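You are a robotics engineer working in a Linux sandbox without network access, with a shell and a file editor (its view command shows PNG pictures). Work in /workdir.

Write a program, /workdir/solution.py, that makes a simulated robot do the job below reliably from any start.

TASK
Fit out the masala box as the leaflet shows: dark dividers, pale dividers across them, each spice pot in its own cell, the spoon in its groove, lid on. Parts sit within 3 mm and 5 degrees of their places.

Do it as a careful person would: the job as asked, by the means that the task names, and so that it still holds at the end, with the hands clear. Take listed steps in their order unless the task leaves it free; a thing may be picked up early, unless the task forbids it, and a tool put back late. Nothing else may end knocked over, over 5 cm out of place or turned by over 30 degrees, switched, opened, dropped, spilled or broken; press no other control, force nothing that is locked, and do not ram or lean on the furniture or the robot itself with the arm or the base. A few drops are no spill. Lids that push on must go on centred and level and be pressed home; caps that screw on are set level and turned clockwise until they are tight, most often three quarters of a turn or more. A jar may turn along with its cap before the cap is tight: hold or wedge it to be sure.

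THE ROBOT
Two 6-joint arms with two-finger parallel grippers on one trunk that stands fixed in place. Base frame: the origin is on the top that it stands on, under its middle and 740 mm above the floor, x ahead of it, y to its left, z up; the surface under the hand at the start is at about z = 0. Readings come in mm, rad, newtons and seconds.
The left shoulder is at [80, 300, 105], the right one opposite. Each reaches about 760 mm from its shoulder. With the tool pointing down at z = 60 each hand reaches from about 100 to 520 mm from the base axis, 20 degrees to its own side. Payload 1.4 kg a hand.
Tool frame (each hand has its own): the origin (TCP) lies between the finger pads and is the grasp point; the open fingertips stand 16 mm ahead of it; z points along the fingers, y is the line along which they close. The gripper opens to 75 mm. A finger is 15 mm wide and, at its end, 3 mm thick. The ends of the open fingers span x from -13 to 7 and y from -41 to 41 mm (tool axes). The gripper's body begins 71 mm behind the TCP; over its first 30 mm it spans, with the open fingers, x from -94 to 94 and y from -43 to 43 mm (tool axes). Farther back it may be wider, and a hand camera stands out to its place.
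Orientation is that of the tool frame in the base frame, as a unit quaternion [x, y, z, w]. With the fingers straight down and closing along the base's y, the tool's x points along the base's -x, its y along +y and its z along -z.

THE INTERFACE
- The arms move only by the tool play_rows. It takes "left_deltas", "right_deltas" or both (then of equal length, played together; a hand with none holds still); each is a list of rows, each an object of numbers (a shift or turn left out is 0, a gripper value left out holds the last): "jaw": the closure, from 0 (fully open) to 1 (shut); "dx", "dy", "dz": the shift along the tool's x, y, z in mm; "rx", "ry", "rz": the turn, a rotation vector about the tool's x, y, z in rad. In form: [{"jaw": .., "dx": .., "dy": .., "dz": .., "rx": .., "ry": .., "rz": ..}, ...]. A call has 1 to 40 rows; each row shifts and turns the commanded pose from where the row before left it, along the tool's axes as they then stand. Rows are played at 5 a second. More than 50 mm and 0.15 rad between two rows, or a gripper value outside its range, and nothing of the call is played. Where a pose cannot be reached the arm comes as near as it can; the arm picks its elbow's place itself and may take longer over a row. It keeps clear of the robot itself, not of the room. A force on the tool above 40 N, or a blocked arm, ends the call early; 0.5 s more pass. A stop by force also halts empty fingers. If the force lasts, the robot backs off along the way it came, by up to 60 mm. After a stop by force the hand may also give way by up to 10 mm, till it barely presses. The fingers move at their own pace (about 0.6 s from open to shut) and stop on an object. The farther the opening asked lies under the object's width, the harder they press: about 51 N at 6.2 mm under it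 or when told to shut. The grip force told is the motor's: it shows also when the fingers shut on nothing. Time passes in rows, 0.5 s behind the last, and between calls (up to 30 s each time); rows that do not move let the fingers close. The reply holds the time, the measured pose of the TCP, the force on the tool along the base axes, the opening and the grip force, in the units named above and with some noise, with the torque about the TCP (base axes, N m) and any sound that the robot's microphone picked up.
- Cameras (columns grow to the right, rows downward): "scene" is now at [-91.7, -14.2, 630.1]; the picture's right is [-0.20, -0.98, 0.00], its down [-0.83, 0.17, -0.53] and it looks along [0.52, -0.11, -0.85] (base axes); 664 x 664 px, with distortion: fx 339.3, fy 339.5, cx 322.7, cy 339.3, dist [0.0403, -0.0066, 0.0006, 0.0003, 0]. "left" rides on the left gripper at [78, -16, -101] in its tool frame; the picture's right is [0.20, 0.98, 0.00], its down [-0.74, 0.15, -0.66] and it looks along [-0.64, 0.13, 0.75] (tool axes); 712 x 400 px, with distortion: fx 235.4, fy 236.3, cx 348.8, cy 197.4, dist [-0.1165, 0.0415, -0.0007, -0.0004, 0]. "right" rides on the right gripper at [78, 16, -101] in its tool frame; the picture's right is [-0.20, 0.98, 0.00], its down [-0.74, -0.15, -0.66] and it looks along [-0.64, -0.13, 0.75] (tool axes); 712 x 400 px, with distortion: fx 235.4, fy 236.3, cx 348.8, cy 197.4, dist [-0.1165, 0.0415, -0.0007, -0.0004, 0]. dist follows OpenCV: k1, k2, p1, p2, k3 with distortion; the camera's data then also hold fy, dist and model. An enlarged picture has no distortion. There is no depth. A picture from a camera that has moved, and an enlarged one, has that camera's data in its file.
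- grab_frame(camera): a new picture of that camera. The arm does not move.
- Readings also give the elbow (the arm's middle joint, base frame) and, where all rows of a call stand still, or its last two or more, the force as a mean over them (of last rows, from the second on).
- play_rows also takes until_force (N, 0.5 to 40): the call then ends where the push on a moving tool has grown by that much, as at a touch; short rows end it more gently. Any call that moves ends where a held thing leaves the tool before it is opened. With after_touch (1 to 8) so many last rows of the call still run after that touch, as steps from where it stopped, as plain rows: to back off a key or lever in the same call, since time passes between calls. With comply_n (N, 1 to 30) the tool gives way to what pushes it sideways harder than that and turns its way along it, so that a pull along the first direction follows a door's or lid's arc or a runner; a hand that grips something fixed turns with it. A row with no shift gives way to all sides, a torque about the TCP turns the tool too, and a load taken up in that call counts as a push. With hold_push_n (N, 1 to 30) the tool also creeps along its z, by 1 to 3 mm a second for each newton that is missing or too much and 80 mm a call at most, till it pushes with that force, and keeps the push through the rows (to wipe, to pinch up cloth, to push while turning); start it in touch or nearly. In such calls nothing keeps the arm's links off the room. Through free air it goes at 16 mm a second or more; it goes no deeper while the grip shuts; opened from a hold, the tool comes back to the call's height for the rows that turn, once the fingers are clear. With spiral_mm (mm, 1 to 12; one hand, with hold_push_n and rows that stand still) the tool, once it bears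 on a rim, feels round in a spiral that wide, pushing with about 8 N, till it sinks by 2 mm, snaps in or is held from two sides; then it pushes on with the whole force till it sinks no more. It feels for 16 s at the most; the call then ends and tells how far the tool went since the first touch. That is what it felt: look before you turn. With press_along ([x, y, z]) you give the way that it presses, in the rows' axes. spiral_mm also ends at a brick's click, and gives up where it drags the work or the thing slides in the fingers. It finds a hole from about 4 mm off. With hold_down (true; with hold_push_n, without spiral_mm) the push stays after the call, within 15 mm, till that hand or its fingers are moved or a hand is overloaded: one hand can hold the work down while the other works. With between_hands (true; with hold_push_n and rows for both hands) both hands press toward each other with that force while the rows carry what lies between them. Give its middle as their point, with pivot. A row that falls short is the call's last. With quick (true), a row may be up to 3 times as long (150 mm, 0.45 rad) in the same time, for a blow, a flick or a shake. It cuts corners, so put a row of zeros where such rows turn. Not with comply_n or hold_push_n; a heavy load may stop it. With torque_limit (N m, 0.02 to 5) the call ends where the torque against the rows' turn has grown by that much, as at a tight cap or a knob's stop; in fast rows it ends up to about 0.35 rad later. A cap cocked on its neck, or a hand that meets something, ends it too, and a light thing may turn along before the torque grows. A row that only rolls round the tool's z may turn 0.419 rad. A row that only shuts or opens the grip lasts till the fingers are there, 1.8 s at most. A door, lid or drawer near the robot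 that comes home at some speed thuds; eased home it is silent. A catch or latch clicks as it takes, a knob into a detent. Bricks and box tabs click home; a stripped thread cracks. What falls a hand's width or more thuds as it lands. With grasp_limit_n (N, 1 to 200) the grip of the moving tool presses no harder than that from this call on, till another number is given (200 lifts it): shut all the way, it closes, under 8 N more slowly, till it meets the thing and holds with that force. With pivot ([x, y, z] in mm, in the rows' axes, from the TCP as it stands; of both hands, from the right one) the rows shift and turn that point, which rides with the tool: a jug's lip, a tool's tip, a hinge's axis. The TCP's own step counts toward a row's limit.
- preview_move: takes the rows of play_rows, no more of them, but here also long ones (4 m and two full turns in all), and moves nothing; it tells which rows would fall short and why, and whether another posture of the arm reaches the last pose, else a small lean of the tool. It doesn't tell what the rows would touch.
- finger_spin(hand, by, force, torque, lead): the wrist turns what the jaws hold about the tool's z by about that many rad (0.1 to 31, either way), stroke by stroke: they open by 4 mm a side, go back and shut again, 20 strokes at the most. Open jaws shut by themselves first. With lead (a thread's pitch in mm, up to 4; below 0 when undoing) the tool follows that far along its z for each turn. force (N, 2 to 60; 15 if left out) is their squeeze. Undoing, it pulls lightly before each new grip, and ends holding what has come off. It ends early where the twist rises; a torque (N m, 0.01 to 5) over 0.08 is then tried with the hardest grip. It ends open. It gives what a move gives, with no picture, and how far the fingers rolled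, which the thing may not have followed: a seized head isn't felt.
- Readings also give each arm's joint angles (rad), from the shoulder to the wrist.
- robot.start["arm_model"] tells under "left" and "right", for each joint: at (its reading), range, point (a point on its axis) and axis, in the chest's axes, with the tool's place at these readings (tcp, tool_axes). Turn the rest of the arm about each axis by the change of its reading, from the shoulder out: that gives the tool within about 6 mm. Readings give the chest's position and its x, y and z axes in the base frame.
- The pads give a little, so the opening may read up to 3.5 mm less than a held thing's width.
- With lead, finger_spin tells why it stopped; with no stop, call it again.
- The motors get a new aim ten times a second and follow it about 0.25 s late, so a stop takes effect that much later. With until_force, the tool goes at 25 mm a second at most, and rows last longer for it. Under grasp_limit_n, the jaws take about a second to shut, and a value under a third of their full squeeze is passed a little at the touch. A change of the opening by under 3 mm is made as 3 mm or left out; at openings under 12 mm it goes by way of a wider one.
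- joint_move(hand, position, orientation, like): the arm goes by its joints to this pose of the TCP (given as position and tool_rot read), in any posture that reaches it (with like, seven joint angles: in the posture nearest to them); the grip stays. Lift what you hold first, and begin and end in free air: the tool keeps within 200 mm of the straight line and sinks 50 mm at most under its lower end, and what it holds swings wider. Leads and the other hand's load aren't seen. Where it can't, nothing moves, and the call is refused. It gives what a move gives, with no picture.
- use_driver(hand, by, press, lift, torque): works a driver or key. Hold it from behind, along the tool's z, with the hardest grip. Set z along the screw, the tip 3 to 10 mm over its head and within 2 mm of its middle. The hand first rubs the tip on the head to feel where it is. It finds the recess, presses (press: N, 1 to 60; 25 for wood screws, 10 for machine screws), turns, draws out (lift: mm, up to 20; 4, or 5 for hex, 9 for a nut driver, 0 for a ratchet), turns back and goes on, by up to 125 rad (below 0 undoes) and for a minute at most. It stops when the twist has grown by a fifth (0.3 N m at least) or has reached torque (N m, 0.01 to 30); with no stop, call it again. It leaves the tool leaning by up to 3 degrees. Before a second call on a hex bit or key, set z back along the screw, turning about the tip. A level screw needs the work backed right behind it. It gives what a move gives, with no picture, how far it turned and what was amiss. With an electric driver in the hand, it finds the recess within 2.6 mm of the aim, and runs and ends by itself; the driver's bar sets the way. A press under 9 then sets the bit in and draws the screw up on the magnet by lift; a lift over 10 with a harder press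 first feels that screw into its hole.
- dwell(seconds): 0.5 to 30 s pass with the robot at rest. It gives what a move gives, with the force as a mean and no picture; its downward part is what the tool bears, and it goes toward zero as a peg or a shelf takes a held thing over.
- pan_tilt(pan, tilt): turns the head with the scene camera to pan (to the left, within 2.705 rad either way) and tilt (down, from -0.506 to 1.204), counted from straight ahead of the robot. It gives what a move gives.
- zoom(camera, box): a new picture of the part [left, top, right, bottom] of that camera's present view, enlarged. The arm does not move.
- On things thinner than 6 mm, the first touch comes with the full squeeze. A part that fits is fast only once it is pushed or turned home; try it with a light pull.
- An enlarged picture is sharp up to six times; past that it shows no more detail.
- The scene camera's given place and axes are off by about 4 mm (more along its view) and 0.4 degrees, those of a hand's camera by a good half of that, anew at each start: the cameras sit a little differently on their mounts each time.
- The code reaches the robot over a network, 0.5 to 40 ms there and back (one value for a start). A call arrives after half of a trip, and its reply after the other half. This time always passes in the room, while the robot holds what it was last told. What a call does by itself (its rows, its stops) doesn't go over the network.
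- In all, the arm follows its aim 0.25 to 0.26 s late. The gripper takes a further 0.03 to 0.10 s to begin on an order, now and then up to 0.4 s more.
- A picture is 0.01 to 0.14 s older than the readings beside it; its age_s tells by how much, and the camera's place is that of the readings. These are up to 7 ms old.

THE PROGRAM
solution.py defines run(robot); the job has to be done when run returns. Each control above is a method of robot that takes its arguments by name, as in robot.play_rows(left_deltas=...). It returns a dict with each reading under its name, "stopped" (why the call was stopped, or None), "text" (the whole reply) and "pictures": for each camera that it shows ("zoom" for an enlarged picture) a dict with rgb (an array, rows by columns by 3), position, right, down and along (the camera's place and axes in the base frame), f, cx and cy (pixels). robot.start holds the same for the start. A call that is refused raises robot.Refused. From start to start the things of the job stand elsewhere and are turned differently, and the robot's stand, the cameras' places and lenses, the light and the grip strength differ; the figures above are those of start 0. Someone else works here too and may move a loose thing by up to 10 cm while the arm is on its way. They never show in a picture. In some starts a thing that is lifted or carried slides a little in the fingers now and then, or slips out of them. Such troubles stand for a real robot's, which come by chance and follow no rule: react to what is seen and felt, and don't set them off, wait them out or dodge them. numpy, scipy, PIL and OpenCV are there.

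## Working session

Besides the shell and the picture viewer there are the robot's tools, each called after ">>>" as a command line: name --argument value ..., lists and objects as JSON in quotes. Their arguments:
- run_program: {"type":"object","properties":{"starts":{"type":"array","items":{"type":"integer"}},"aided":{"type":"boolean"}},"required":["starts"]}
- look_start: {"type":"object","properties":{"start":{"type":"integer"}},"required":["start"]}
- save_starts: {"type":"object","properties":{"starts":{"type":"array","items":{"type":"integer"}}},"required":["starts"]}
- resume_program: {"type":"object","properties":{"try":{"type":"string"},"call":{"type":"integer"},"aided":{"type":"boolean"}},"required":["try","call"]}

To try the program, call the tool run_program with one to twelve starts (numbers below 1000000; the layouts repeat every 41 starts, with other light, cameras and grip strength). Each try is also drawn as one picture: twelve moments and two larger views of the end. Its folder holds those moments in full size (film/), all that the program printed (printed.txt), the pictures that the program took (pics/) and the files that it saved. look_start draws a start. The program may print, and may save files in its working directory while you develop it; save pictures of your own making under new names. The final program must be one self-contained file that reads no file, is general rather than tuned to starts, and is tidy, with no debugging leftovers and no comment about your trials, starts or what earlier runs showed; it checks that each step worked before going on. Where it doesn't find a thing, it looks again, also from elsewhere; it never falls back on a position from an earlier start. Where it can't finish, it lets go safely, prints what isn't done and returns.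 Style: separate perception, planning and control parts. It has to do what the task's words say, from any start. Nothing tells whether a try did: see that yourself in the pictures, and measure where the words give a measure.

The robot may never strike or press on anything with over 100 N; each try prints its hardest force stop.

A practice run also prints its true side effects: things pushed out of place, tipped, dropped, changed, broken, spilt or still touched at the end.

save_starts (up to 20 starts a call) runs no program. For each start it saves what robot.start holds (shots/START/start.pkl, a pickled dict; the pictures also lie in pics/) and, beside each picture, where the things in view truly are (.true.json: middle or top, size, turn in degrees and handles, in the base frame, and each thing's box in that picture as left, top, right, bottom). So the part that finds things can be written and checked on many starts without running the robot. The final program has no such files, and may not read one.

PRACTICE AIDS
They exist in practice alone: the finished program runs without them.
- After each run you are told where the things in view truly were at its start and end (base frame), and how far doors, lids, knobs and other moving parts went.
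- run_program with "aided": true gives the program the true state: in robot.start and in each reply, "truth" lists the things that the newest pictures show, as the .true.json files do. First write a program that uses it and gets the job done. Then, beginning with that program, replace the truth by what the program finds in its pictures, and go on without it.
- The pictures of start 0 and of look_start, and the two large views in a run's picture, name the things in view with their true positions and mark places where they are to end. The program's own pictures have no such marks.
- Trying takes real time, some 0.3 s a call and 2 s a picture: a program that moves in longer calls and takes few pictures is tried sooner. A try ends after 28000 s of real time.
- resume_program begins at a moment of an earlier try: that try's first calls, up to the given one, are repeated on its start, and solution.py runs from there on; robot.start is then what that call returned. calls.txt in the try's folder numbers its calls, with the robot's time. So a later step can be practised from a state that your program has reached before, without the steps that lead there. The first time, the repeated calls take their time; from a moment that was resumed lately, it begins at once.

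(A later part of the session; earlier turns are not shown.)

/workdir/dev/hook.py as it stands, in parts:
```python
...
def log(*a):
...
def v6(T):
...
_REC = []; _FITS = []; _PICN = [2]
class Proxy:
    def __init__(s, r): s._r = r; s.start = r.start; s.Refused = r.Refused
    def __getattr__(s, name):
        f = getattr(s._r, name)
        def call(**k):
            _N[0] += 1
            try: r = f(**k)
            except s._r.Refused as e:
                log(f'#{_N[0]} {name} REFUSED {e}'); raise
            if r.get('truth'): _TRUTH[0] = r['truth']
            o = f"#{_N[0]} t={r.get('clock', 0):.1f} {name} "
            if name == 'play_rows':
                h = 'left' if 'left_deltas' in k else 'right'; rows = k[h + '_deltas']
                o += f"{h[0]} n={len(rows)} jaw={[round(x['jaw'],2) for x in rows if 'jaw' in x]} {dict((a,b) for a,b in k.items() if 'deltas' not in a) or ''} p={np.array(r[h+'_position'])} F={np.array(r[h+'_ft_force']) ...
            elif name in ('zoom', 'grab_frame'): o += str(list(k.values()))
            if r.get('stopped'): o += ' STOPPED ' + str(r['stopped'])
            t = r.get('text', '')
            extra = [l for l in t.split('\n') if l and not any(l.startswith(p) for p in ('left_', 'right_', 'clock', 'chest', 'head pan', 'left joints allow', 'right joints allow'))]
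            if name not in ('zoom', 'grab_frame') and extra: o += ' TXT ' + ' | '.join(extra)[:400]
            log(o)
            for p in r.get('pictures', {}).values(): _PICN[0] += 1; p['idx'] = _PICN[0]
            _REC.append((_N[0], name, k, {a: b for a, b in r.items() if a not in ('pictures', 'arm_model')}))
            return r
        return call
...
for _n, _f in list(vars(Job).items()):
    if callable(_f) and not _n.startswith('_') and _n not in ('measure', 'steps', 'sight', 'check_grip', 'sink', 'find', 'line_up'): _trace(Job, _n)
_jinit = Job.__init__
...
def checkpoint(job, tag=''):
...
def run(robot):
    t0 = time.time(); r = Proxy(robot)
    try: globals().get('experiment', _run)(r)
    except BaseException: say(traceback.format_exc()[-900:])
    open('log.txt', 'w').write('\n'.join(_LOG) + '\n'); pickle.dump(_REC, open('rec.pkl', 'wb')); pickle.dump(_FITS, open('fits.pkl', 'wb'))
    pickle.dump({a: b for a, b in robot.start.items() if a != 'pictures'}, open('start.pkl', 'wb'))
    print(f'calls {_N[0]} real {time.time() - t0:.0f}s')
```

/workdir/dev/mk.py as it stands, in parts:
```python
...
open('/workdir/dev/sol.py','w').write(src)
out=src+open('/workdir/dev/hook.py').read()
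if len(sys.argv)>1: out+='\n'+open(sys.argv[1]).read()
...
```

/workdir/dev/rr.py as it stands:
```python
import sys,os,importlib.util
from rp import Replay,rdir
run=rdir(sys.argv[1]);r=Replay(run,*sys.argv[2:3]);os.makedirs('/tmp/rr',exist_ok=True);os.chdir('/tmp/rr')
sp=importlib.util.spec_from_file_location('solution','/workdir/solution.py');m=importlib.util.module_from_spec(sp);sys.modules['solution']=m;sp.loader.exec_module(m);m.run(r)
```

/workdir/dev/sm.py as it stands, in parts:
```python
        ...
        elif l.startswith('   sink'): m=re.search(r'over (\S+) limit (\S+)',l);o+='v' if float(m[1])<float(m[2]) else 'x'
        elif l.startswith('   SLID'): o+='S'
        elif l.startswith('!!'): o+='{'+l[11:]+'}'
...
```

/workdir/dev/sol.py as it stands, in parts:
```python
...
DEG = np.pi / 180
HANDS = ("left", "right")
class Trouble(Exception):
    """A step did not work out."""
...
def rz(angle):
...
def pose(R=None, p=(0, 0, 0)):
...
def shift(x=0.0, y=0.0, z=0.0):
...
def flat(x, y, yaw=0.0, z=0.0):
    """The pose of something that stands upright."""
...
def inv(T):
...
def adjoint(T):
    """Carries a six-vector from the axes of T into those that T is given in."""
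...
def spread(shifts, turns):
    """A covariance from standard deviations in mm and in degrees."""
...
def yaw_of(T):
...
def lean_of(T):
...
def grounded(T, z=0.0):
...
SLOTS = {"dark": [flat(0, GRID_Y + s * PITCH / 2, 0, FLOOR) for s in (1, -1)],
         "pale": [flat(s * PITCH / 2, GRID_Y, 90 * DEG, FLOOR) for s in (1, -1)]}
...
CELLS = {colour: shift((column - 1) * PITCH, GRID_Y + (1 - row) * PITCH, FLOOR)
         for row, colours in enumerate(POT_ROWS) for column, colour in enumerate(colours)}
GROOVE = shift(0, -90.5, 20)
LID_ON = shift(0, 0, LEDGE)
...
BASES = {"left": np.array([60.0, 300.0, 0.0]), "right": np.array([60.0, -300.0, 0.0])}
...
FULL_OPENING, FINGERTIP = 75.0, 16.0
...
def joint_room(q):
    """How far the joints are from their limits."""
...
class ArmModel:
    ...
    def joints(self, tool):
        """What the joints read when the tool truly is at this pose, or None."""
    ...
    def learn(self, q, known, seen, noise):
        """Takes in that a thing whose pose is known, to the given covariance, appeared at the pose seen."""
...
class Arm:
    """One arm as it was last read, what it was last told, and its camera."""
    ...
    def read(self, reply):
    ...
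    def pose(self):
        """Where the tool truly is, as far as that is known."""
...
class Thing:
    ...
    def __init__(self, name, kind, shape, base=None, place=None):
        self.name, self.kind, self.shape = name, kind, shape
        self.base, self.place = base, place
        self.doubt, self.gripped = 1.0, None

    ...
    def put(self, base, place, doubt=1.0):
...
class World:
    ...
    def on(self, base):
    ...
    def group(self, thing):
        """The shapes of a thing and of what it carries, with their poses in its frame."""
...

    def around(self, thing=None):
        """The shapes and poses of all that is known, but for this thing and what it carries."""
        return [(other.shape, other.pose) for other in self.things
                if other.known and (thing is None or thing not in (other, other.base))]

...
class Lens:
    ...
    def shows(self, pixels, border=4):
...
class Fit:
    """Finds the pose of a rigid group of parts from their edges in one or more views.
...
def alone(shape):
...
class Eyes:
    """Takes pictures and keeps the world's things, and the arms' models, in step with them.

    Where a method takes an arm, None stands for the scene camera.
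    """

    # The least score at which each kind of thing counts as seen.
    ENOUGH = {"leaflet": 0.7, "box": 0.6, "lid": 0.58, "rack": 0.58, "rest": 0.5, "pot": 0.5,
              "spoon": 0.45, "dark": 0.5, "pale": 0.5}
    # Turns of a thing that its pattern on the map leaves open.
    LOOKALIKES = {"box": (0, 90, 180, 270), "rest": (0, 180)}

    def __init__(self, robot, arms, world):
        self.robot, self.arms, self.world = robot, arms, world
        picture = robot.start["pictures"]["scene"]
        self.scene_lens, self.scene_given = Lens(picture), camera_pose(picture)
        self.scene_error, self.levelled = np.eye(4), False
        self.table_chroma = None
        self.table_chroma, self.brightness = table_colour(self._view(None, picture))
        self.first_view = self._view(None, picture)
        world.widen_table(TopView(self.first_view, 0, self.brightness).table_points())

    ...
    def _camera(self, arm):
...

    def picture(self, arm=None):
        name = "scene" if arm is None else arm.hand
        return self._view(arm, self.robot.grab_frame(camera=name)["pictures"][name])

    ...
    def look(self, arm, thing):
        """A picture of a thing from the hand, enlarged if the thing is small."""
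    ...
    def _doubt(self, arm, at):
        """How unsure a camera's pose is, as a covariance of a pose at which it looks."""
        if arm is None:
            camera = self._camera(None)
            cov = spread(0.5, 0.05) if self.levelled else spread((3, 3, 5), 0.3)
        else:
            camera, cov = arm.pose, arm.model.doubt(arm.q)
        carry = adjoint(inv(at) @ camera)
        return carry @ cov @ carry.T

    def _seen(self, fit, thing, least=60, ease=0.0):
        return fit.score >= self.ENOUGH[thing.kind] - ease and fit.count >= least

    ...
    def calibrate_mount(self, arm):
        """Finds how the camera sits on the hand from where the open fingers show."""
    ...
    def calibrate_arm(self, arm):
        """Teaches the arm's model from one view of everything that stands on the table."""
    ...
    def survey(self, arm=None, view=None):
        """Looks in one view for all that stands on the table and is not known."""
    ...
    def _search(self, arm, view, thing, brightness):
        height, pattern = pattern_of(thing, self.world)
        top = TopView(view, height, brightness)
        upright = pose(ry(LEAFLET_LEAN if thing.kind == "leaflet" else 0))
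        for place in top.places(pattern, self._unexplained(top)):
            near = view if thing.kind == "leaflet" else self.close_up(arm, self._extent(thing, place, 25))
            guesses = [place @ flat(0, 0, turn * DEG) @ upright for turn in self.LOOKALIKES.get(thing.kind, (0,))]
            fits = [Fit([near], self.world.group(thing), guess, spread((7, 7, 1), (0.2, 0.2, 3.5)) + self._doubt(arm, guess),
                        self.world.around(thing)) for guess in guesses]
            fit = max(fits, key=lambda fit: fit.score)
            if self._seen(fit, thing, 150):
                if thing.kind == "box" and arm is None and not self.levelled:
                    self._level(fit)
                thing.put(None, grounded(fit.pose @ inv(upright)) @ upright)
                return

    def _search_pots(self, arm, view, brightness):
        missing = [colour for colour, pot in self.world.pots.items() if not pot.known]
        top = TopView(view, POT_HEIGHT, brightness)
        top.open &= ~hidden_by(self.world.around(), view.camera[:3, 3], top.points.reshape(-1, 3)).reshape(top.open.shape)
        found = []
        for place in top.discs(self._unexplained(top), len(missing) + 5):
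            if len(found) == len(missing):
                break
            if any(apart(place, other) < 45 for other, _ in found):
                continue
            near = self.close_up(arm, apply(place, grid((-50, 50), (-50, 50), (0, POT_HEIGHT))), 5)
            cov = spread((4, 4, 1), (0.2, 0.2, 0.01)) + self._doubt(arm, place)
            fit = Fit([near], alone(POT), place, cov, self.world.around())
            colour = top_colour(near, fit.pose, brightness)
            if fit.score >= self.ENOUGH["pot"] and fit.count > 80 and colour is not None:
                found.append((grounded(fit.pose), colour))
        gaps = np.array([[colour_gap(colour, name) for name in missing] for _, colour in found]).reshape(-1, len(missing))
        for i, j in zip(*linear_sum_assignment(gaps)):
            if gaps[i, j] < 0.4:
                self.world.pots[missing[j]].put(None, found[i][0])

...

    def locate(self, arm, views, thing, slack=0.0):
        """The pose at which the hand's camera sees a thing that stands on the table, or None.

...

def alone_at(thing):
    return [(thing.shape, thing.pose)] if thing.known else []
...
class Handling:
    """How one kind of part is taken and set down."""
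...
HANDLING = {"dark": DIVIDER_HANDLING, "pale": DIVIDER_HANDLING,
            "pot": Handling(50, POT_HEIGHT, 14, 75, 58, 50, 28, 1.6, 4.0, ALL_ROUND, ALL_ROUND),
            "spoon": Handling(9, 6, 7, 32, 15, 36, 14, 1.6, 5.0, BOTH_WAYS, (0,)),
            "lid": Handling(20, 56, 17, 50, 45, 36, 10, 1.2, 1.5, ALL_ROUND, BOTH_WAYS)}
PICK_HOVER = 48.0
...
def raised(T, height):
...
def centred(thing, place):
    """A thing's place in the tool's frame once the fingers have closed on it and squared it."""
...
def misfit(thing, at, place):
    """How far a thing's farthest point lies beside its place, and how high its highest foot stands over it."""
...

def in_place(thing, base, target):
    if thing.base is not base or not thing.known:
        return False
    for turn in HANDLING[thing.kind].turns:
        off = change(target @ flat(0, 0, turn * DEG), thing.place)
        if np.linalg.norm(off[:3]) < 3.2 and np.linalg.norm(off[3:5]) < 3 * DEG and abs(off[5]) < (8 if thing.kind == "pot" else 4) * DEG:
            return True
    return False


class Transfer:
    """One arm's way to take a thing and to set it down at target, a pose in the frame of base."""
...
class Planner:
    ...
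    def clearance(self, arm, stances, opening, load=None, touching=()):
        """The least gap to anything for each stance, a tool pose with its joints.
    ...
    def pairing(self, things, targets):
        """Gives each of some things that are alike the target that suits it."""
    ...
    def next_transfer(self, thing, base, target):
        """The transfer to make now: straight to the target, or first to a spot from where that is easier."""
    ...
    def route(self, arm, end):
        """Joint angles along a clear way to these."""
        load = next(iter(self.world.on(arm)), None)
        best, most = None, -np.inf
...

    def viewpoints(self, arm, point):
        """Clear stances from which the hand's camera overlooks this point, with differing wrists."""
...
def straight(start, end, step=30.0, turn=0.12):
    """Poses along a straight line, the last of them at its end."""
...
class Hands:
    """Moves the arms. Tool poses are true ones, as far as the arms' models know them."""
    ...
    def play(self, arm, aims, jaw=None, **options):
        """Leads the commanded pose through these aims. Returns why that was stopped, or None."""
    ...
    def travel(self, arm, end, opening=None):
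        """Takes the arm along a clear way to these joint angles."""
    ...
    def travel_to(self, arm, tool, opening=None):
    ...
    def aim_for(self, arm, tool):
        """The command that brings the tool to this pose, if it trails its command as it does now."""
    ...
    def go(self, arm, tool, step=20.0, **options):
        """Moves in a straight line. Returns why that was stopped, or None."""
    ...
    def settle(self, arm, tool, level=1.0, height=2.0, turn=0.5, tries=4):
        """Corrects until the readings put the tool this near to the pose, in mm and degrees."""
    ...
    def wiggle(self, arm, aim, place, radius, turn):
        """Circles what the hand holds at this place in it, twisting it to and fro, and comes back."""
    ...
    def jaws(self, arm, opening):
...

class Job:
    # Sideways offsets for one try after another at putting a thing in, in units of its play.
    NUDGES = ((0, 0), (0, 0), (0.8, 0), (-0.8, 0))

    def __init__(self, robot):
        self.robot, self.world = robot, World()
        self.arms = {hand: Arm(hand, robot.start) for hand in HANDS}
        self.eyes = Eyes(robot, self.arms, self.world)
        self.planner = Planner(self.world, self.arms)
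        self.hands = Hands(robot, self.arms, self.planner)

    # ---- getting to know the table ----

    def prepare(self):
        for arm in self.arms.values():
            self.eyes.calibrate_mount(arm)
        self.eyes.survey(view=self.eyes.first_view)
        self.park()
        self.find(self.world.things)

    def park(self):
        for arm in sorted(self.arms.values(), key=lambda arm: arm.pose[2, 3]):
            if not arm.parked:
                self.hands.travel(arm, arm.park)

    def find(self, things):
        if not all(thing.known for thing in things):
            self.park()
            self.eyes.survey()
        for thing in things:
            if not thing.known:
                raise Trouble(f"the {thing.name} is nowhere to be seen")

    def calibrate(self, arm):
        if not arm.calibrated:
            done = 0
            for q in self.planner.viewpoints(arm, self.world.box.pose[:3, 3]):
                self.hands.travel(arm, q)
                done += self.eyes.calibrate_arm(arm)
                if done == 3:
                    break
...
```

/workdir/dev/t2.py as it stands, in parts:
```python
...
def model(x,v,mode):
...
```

View /workdir/dev/a.png

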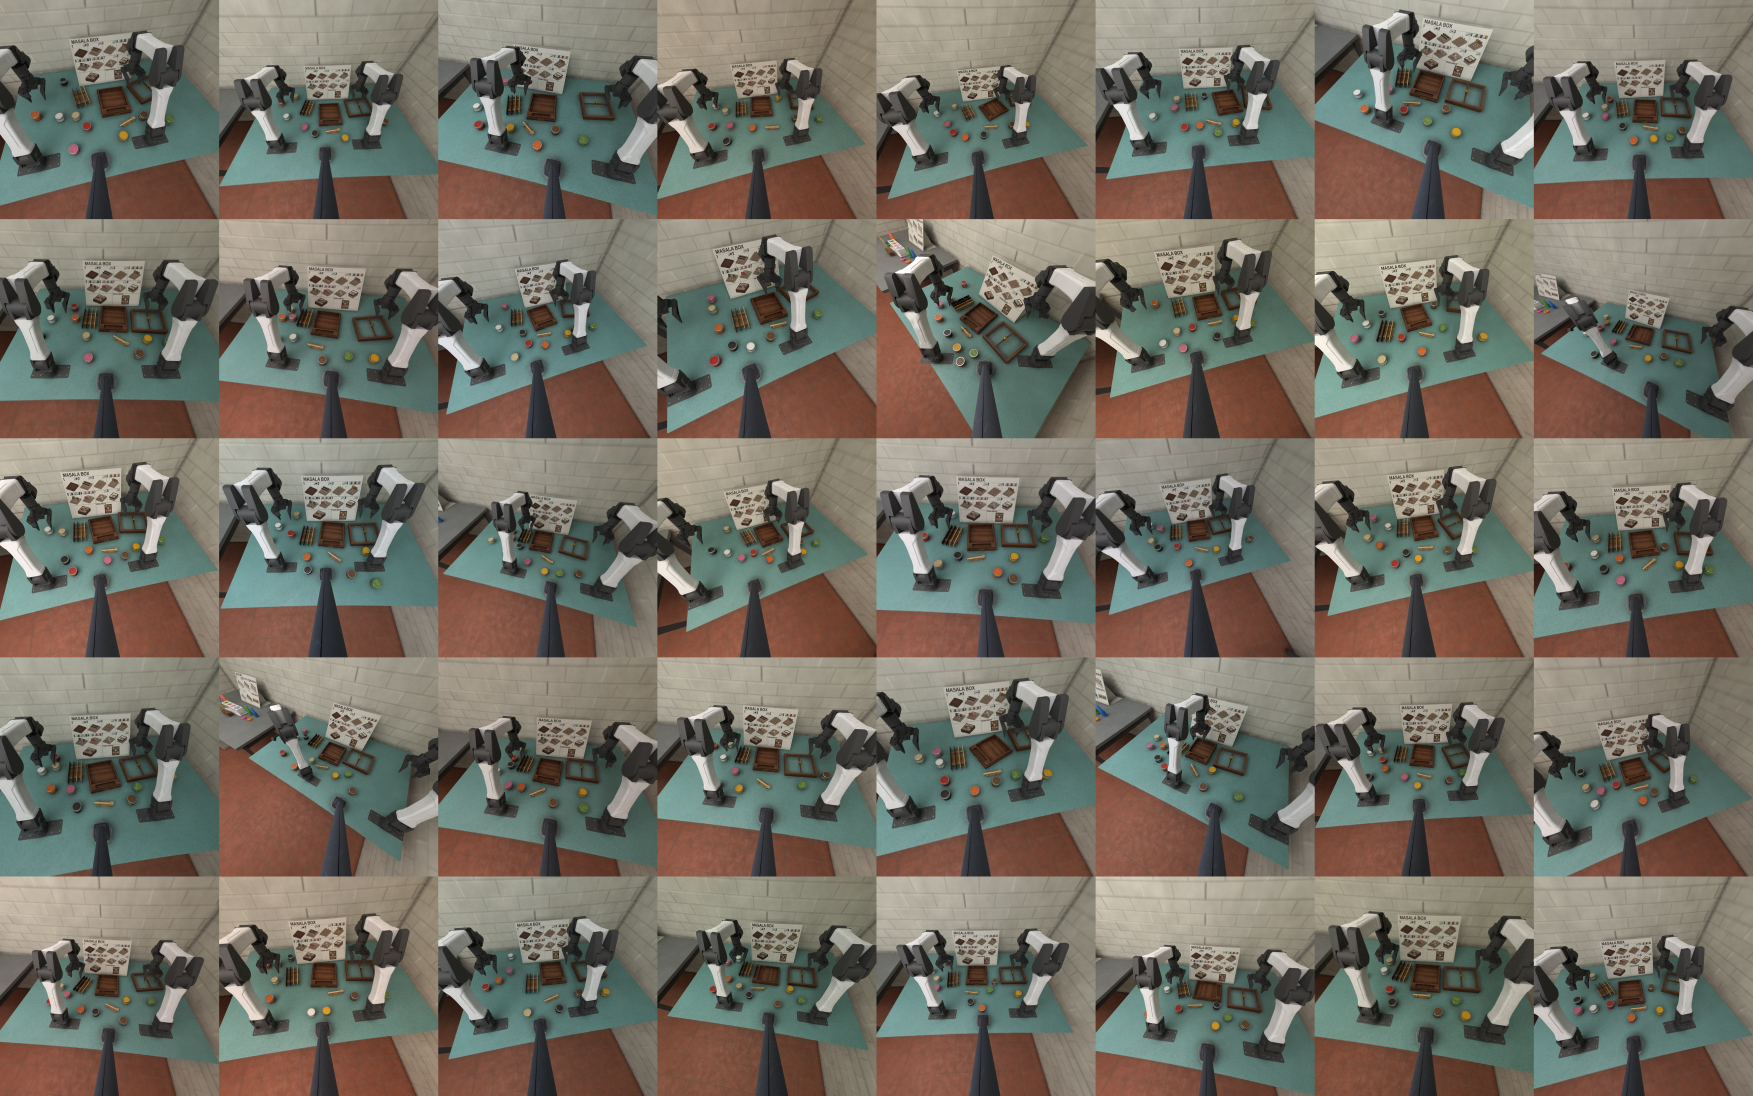

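```bash
cd /workdir/dev && cp -r s s_014 && python3 - <<'E'
import re
def sub(f,a,b):
    s=open('s/'+f).read();assert s.count(a)==1,(f,a,s.count(a));open('s/'+f,'w').write(s.replace(a,b))
def cut(f,a,b,new):
    s=open('s/'+f).read();i=s.index(a);j=s.index(b,i) if b else len(s);open('s/'+f,'w').write(s[:i]+new+s[j:])

sub('35_world.py',"self.doubt, self.gripped = 1.0, None","self.doubt = 1.0")
sub('35_world.py','''    def around(self''','''    def load(self, arm):
        return next(iter(self.on(arm)), None)

    def around(self''')

# ---- eyes ----
sub('50_eyes.py','''"rack": 0.58, "rest": 0.5, "pot": 0.5,''','''"rack": 0.55, "rest": 0.5, "pot": 0.55,''')
cut('50_eyes.py','    def locate(self','def alone_at','''    def locate(self, arm, view, thing, slack=0.0):
        """The pose at which the hand's camera sees a thing that stands on the table, or None.

        It is off by what the arm's model is off, so the hand reaches it all the better.
        """
        known, size = thing.pose, np.linalg.norm(thing.shape.bounds[1, :2])
        parts, others = self.world.group(thing), self.world.around(thing)
        if thing.kind == "rack":  # its dividers lean this way or that
            parts, others = parts[:1], others + [(shape, known @ T) for shape, T in parts[1:]]
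        tries = []
        for doubt in (thing.doubt + slack, thing.doubt + slack + 4):
            own = spread((doubt, doubt, 0.4), (0.1, 0.1, 0.01 if thing.kind == "pot" else doubt / size / DEG))
            tries.append((Fit([view], parts, known, own + self._doubt(arm, known), others, int(80 + 40 * doubt)), own))
            if tries[0][0].score > max(self.ENOUGH[thing.kind], thing.score - 0.04):
                break
        fit, own = tries[-1] if tries[-1][0].score > tries[0][0].score + 0.02 else tries[0]
        if not self._seen(fit, thing, ease=0.14):
            return None
        in_tool = inv(arm.pose) @ fit.pose
        arm.model.learn(arm.q, known, fit.pose, fit.noise + own + spread(0.5, (0.1, 0.1, 5 if thing.kind == "pot" else 0.1)))
        view.camera = self._camera(arm)
        thing.put(None, grounded(arm.pose @ in_tool))
        thing.score = fit.score
        return arm.pose @ in_tool

    def _either(self, view, thing, guess, narrow, wide):
        """The pose of a single part, within the wide covariance only if that fits clearly better; or None."""
        fit, wider = (Fit([view], alone(thing.shape), guess, cov, self.world.around(thing), starts)
                      for cov, starts in ((narrow, 60), (narrow + wide, 250)))
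        if wider.score > fit.score + 0.05:
            log(f'   SLID {v6(inv(fit.pose) @ wider.pose)}')
            fit = wider
        return fit.pose if self._seen(fit, thing, 30) else None

    def in_box(self, view, thing, guess):
        """The pose of a part that should lie in the box at this guess, or None."""
        spin = 0.01 if thing.kind == "pot" else 1.0
        roll = 1.5 if thing.kind in SLOTS else 0.3
        return self._either(view, thing, guess, spread((1.5, 1.5, 0.3), (roll, 0.3, spin)), spread((2, 2, 5), (4, 4, 2 * spin)))

    def in_hand(self, view, arm, thing):
        """Finds how a thing sits between the fingers, also if it has slid there. Returns whether it shows."""
        carry = adjoint(inv(thing.place) @ shift(z=9))
        spin = spread(0, (0, 0, 1.0 if thing.kind == "lid" else 0.0))
        seen = self._either(view, thing, thing.pose, carry @ spread((1.2, 0.4, 1.2), (0.7, 1.0, 0.5)) @ carry.T + spin,
                            carry @ spread((5, 0.01, 5), (1, 7, 0.01)) @ carry.T + 16 * spin)
        if seen is not None:
            thing.put(arm, inv(arm.pose) @ seen)
        return seen is not None


''')
sub('35_world.py',"self.doubt = 1.0","self.doubt, self.score = 1.0, 0.0")
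sub('50_eyes.py','''                thing.put(None, grounded(fit.pose @ inv(upright)) @ upright)
''','''                thing.put(None, grounded(fit.pose @ inv(upright)) @ upright, self._slack(arm))
''')
sub('50_eyes.py','''.put(None, found[i][0])''','''.put(None, found[i][0], self._slack(arm))''')
sub('50_eyes.py','''    def _seen(self''','''    def _slack(self, arm):
        """How far from its true place a thing may be that this camera has found."""
        return 1.5 if arm is None and self.head == self.home else 4.0

    def _seen(self''')
sub('50_eyes.py','''        self.scene_error, self.levelled = np.eye(4), False
''','''        self.scene_error, self.levelled = np.eye(4), False
        self.head = self.home = tuple(robot.start["head pan, tilt"])
''')
sub('50_eyes.py','''if self.levelled else spread''','''if self.levelled and self.head == self.home else spread''')
sub('50_eyes.py','''    def picture(self, arm=None):''','''    def turn_head(self, pan=0.0):
        """Turns the head to this angle from where it first looked."""
        head = (self.home[0] + pan, self.home[1])
        if head != self.head:
            self.robot.pan_tilt(pan=head[0], tilt=head[1])
            self.head = head

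    def picture(self, arm=None):''')
sub('50_eyes.py','''if thing.kind == "box" and arm is None and not self.levelled:''','''if thing.kind == "box" and arm is None and self.head == self.home and not self.levelled:''')

# ---- planning ----
sub('60_planning.py','"lid": Handling(20, 56, 17, 50, 45, 36, 10, 1.2, 1.5,','"lid": Handling(20, 56, 17, 50, 45, 36, 10, 1.2, 3.5,')
cut('60_planning.py','def in_place','class Transfer','''def in_place(thing, base, target):
    if thing.base is not base or not thing.known:
        return False
    off = min((inv(target @ flat(0, 0, turn * DEG)) @ thing.place for turn in HANDLING[thing.kind].turns),
              key=lambda off: abs(yaw_of(off)))
    turned = thing.kind != "pot" and abs(yaw_of(off)) > 3.5 * DEG
    return np.hypot(*off[:2, 3]) < 2.4 and abs(off[2, 3]) < 2.4 and lean_of(off) < 4 * DEG and not turned


''')
sub('60_planning.py','load = next(iter(self.world.on(arm)), None)','load = self.world.load(arm)')
sub('60_planning.py','''    def viewpoints(self''','''    def aside(self, arm):
        """The stance in which a loaded arm keeps its load upright and is least in the way."""
        load, options = self.world.load(arm), []
        for swing, far in itertools.product(np.arange(-60, 61, 20) * DEG, (260, 340, 420)):
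            R = rz(swing - arm.q[0]) @ arm.pose[:3, :3]
            T = pose(R, BASES[arm.hand] + rz(swing)[:, 0] * far + (0, 0, 150))
            q = arm.model.joints(T)
            if joint_room(q) > 0.03 and self.clearance(arm, [(T, q)], arm.opening, load)[0] > 25:
                options.append((abs(T[1, 3]) - 0.5 * T[0, 3], q))
        return max(options, key=lambda option: option[0])[1] if options else arm.q

    def viewpoints(self''')

# ---- job ----
cut('80_job.py','class Job:',None,'''class Job:
    # Sideways offsets for one try after another at putting a thing in, in units of its play.
    NUDGES = ((0, 0), (0, 0), (0.9, 0), (-0.9, 0), (0, 0.9), (0, -0.9))

    def __init__(self, robot):
        self.world = World()
        self.arms = {hand: Arm(hand, robot.start) for hand in HANDS}
        self.eyes = Eyes(robot, self.arms, self.world)
        self.planner = Planner(self.world, self.arms)
        self.hands = Hands(robot, self.arms, self.planner)

    # ---- getting to know the table ----

    def prepare(self):
        for arm in self.arms.values():
            self.eyes.calibrate_mount(arm)
        self.eyes.survey(view=self.eyes.first_view)
        self.find(self.world.things)

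    def park(self):
        for arm in sorted(self.arms.values(), key=lambda arm: arm.pose[2, 3]):
            if self.world.load(arm):
                self.hands.travel(arm, self.planner.aside(arm))
            elif not arm.parked:
                self.hands.travel(arm, arm.park)

    def lookouts(self):
        """Brings one camera after another to look at the table; yields its arm, or None for the scene camera."""
        self.park()
        for pan in (0, 0.4, -0.4):
            self.eyes.turn_head(pan)
            yield None
        if not any(self.world.load(arm) for arm in self.arms.values()):
            for arm in self.arms.values():
                for swing, far in ((0, 560), (50, 520), (100, 330), (0, 330), (-50, 520), (-100, 330)):
                    point = BASES[arm.hand] + rz(swing * DEG)[:, 0] * far
                    for q in itertools.islice(self.planner.viewpoints(arm, point), 1):
                        self.hands.travel(arm, q, FULL_OPENING)
                        yield arm

    def find(self, things):
        if all(thing.known for thing in things):
            return
        for camera in self.lookouts():
            self.eyes.survey(camera)
            if all(thing.known for thing in things):
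                return
        raise Trouble("nowhere to be seen: " + ", ".join(thing.name for thing in things if not thing.known))

    def calibrate(self, arm):
        if not arm.calibrated:
            done = 0
            for q in self.planner.viewpoints(arm, self.world.box.pose[:3, 3]):
                self.hands.travel(arm, q)
                done += self.eyes.calibrate_arm(arm)
                if done == 3:
                    break
            arm.calibrated = True

    def sight(self, arm, stand, view=None, slack=0.0):
        """Where the hand's camera sees a thing that stands on the table."""
        seen = self.eyes.locate(arm, view or self.eyes.look(arm, stand), stand, slack)
        if seen is None:
            stand.put(None, None)
            raise Trouble(f"the {stand.name} is not where it was")
        return seen

    # ---- taking ----

    def take(self, thing, transfer):
        arm, how = transfer.arm, HANDLING[thing.kind]
        stand, place = (thing, np.eye(4)) if thing.base is None else (thing.base, thing.place)
        self.hands.travel_to(arm, raised(thing.pose @ transfer.grip, PICK_HOVER), how.approach)
        at = self.sight(arm, stand) @ place
        self.hands.go(arm, raised(at @ transfer.grip, how.depth + 10))
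        at = self.sight(arm, stand) @ place
        self.hands.settle(arm, raised(at @ transfer.grip, how.depth + 10), 1.5, 6, 1.5)
        self.hands.go(arm, at @ transfer.grip, 10)
        if arm.pose[2, 3] - (at @ transfer.grip)[2, 3] > 8:
            raise Trouble(f"the fingers do not get down to the {thing.name}")
        self.hands.settle(arm, at @ transfer.grip, 1.5, 1.8, 1.5, 3)
        self.hands.jaws(arm, 0)
        if abs(arm.opening - how.width + 1) > 3:
            raise Trouble(f"the fingers missed the {thing.name}")
        if thing.kind != "pot":
            at = self.sight(arm, stand, self.eyes.picture(arm), 1.0) @ place
        thing.put(arm, centred(thing, inv(arm.pose) @ at))
        stand.doubt += 1
        self.hands.go(arm, raised(arm.pose, PICK_HOVER), 12)
        self.check_grip(arm)

    def check_grip(self, arm):
        thing = self.world.load(arm)
        if thing and arm.opening < 0.45 * HANDLING[thing.kind].width:
            thing.put(None, None)
            raise Trouble(f"the {thing.name} slipped out of the fingers")

    # ---- setting down ----

    def measure(self, thing, transfer, slack=0.0):
        """Finds how the thing sits in the hand; returns its place as the hand's camera sees that."""
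        arm = transfer.arm
        self.check_grip(arm)
        view = self.eyes.picture(arm)
        self.eyes.in_hand(view, arm, thing)
        return self.sight(arm, transfer.base, view, slack) @ transfer.target

    def line_up(self, thing, transfer, offset, play, tries=3):
        """Holds the thing at about this offset from its place; returns that place as the hand sees it."""
        for attempt in range(tries + 1):
            goal = self.measure(thing, transfer)
            beside, over = misfit(thing, thing.pose, goal @ offset)
            level = lean_of(inv(goal) @ thing.pose) < (2 if thing.kind in ("pot", "spoon") else 0.9) * DEG
            log(f'   line {v6(inv(goal) @ thing.pose)} beside {beside:.1f}')
            if attempt == tries or beside < play and level and -4 < over < 5:
                return goal
            spare = np.clip(over, -2, 3) if attempt else 0
            self.hands.go(transfer.arm, goal @ offset @ shift(z=spare) @ inv(thing.place))

    def sink(self, thing, transfer, goal, height, limit):
        """Lowers the thing to this height over the goal, wiggling it if it stays above the limit.

        Returns its place as the hand then sees it, or None if it did not come down.
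        """
        arm = transfer.arm
        home = self.hands.aim_for(arm, goal @ shift(z=(inv(goal) @ thing.pose)[2, 3]) @ inv(thing.place))
        down = raised(home, height - (inv(goal) @ thing.pose)[2, 3])
        self.hands.play(arm, straight(home, down, 3.0) + [down])
        for wiggles in (1, 2, 0):
            goal = self.measure(thing, transfer, 1.0)
            over = misfit(thing, thing.pose, goal)[1]
            log(f'   sink to {height}: over {over:.1f} limit {limit} off {v6(inv(goal) @ thing.pose)} F {arm.force}')
            if over < limit or not wiggles:
                return goal if over < limit else None
            back = goal @ inv(grounded(inv(goal) @ thing.pose)) @ inv(goal)
            turn = 0 if thing.kind == "pot" else 0.4 * DEG * wiggles
            self.hands.wiggle(arm, raised(back @ arm.aim, -1.5), thing.place, 0.8 + 0.5 * wiggles, turn)

    def centre(self, thing, transfer, goal):
        """Slides a thing that has room in its place to the middle of it."""
        for _ in range(3):
            off = grounded(inv(goal) @ thing.pose)
            log(f'   centre {v6(inv(goal) @ thing.pose)}')
            if np.hypot(*off[:2, 3]) < 1.3:
                return
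            aim = raised(pose(None, -goal[:3, :3] @ off[:3, 3]) @ transfer.arm.aim, 0.7)
            self.hands.play(transfer.arm, [aim, aim])
            goal = self.measure(thing, transfer)

    def insert(self, thing, transfer):
        arm, how = transfer.arm, HANDLING[thing.kind]
        if how.hover > how.entry + 12:
            goal = self.line_up(thing, transfer, shift(z=how.hover + 8), 4, 2)
            self.hands.go(arm, goal @ shift(z=how.entry + 6) @ inv(thing.place), 8)
        for nudge in self.NUDGES:
            aside = shift(*np.multiply(nudge, how.play))
            goal = self.line_up(thing, transfer, aside @ shift(z=how.entry + 6), how.play)
            above = arm.aim
            goal = self.sink(thing, transfer, goal @ aside, how.entry - 7, how.entry - 2)
            if goal is not None:
                goal = self.sink(thing, transfer, goal, -3, how.seated)
            if goal is not None:
                if thing.kind in ("pot", "spoon"):
                    self.centre(thing, transfer, goal)
                return
            self.hands.play(arm, straight(arm.aim, above, 6) + [above])
        raise Trouble(f"the {thing.name} does not go in")

    def set_down(self, thing, transfer):
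        arm, how = transfer.arm, HANDLING[thing.kind]
        self.hands.travel_to(arm, raised(transfer.goal @ inv(thing.place), how.hover + 10))
        if transfer.base is None:
            self.hands.go(arm, raised(transfer.goal @ inv(thing.place), 12))
            self.hands.go(arm, raised(transfer.goal @ inv(thing.place), -3), 4)
        else:
            self.insert(thing, transfer)
        self.hands.jaws(arm, how.release)
        thing.put(transfer.base, transfer.target, 3.0)
        self.hands.go(arm, raised(arm.pose, PICK_HOVER), 12)
        if transfer.base is not None:
            self.inspect(arm, [thing])

    def inspect(self, arm, things):
        """Measures how these things lie in the box."""
        view = self.eyes.picture(arm)
        box = self.sight(arm, self.world.box, view, 1.0)
        for thing in things:
            seen = self.eyes.in_box(view, thing, box @ thing.place)
            if seen is None:
                thing.put(None, None)
                raise Trouble(f"the {thing.name} does not show in its place")
            log(f'   inspect {thing.name} {v6(inv(box @ thing.place) @ seen)}')
            thing.put(self.world.box, inv(box) @ seen)

    def back_off(self):
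        for arm in self.arms.values():
            load = self.world.load(arm)
            if load and arm.opening < 0.45 * HANDLING[load.kind].width:
                load.put(None, None)
            if arm.pose[2, 3] < 100:
                if not self.world.load(arm) and arm.opening < 12:
                    self.hands.jaws(arm, 22)
                self.hands.play(arm, straight(arm.aim, raised(arm.aim, 100 - arm.pose[2, 3]), 12))

    def bring(self, thing, target):
        box, transfer, troubles = self.world.box, None, 0
        while not in_place(thing, box, target):
            try:
                self.find([box, thing])
                if not isinstance(thing.base, Arm):
                    transfer = self.planner.next_transfer(thing, box, target)
                    self.calibrate(transfer.arm)
                    self.take(thing, transfer)
                self.set_down(thing, transfer)
                troubles += 0.5
            except Trouble:
                troubles += 1
                self.back_off()
                if troubles > 2:
                    raise
            if troubles > 3:
                raise Trouble(f"the {thing.name} does not stay in its place")

    def steps(self):
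        world = self.world
        for kind, slots in SLOTS.items():
            yield from self.planner.pairing([divider for divider in world.dividers if divider.kind == kind], slots)
        for colour, cell in CELLS.items():
            yield world.pots[colour], cell
        yield world.spoon, GROOVE
        yield world.lid, LID_ON


def run(robot):
    job = Job(robot)
    job.prepare()
    for thing, target in job.steps():
        checkpoint(job, thing.name)
        job.bring(thing, target)
    job.park()
''')
E
python3 - <<'E'
s=open('/workdir/dev/hook.py').read()
s=s.replace("""            if r.get('truth'): _TRUTH[0] = r['truth']
""","""            if r.get('truth'): _watch(r['truth']); _TRUTH[0] = r['truth']
""")
s=s.replace("class Proxy:","""_LAST = {}
def _watch(tr):
    for t in tr:
        if 'divider' in t['name'] and 'rack' not in t['name']: continue
        o = _LAST.get(t['name']); _LAST[t['name']] = t
        held = _JOB[0] is not None and any(isinstance(x.base, Arm) and x.name.split()[0 if x.kind == 'pot' else -1] in t['name'].split() for x in _JOB[0].world.things)
        if o and not held and (np.linalg.norm(np.subtract(o['centre'], t['centre'])) > 9 or abs(o['tilt'] - t['tilt']) > 8): log(f"   TRUTH {t['name']} {o['centre']} -> {t['centre']} yaw {o['yaw']}->{t['yaw']} tilt {t['tilt']}")
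class Proxy:""")
s=s.replace("'line_up'): _trace","'line_up', 'lookouts', 'centre'): _trace")
s=s.replace("""    open('log.txt'""","""    for t in _TRUTH[0] or []: log('END', t['name'], t['centre'], t['yaw'], t['tilt'])
    open('log.txt'""")
open('/workdir/dev/hook.py','w').write(s)
s=open('/workdir/dev/sm.py').read()
s=s.replace("        elif l.startswith('   SLID')","        elif l.startswith('   centre'): o+='c'\n        elif l.startswith('   TRUTH'): o+='<'+l[9:]+'>'\n        elif l.startswith('   SLID')")
open('/workdir/dev/sm.py','w').write(s)
E
python3 mk.py && python3 rr.py 014_start8 /workdir/shots/8/start.pkl 2>&1 | tail -5; python3 -m pyflakes sol.py 2>&1 | head
```

```text
    assert nm==name,(n,nm,name)
           ^^^^^^^^
AssertionError: (64, 'grab_frame', 'play_rows')

calls 64 real 17s
python3.13: No module named pyflakes
```

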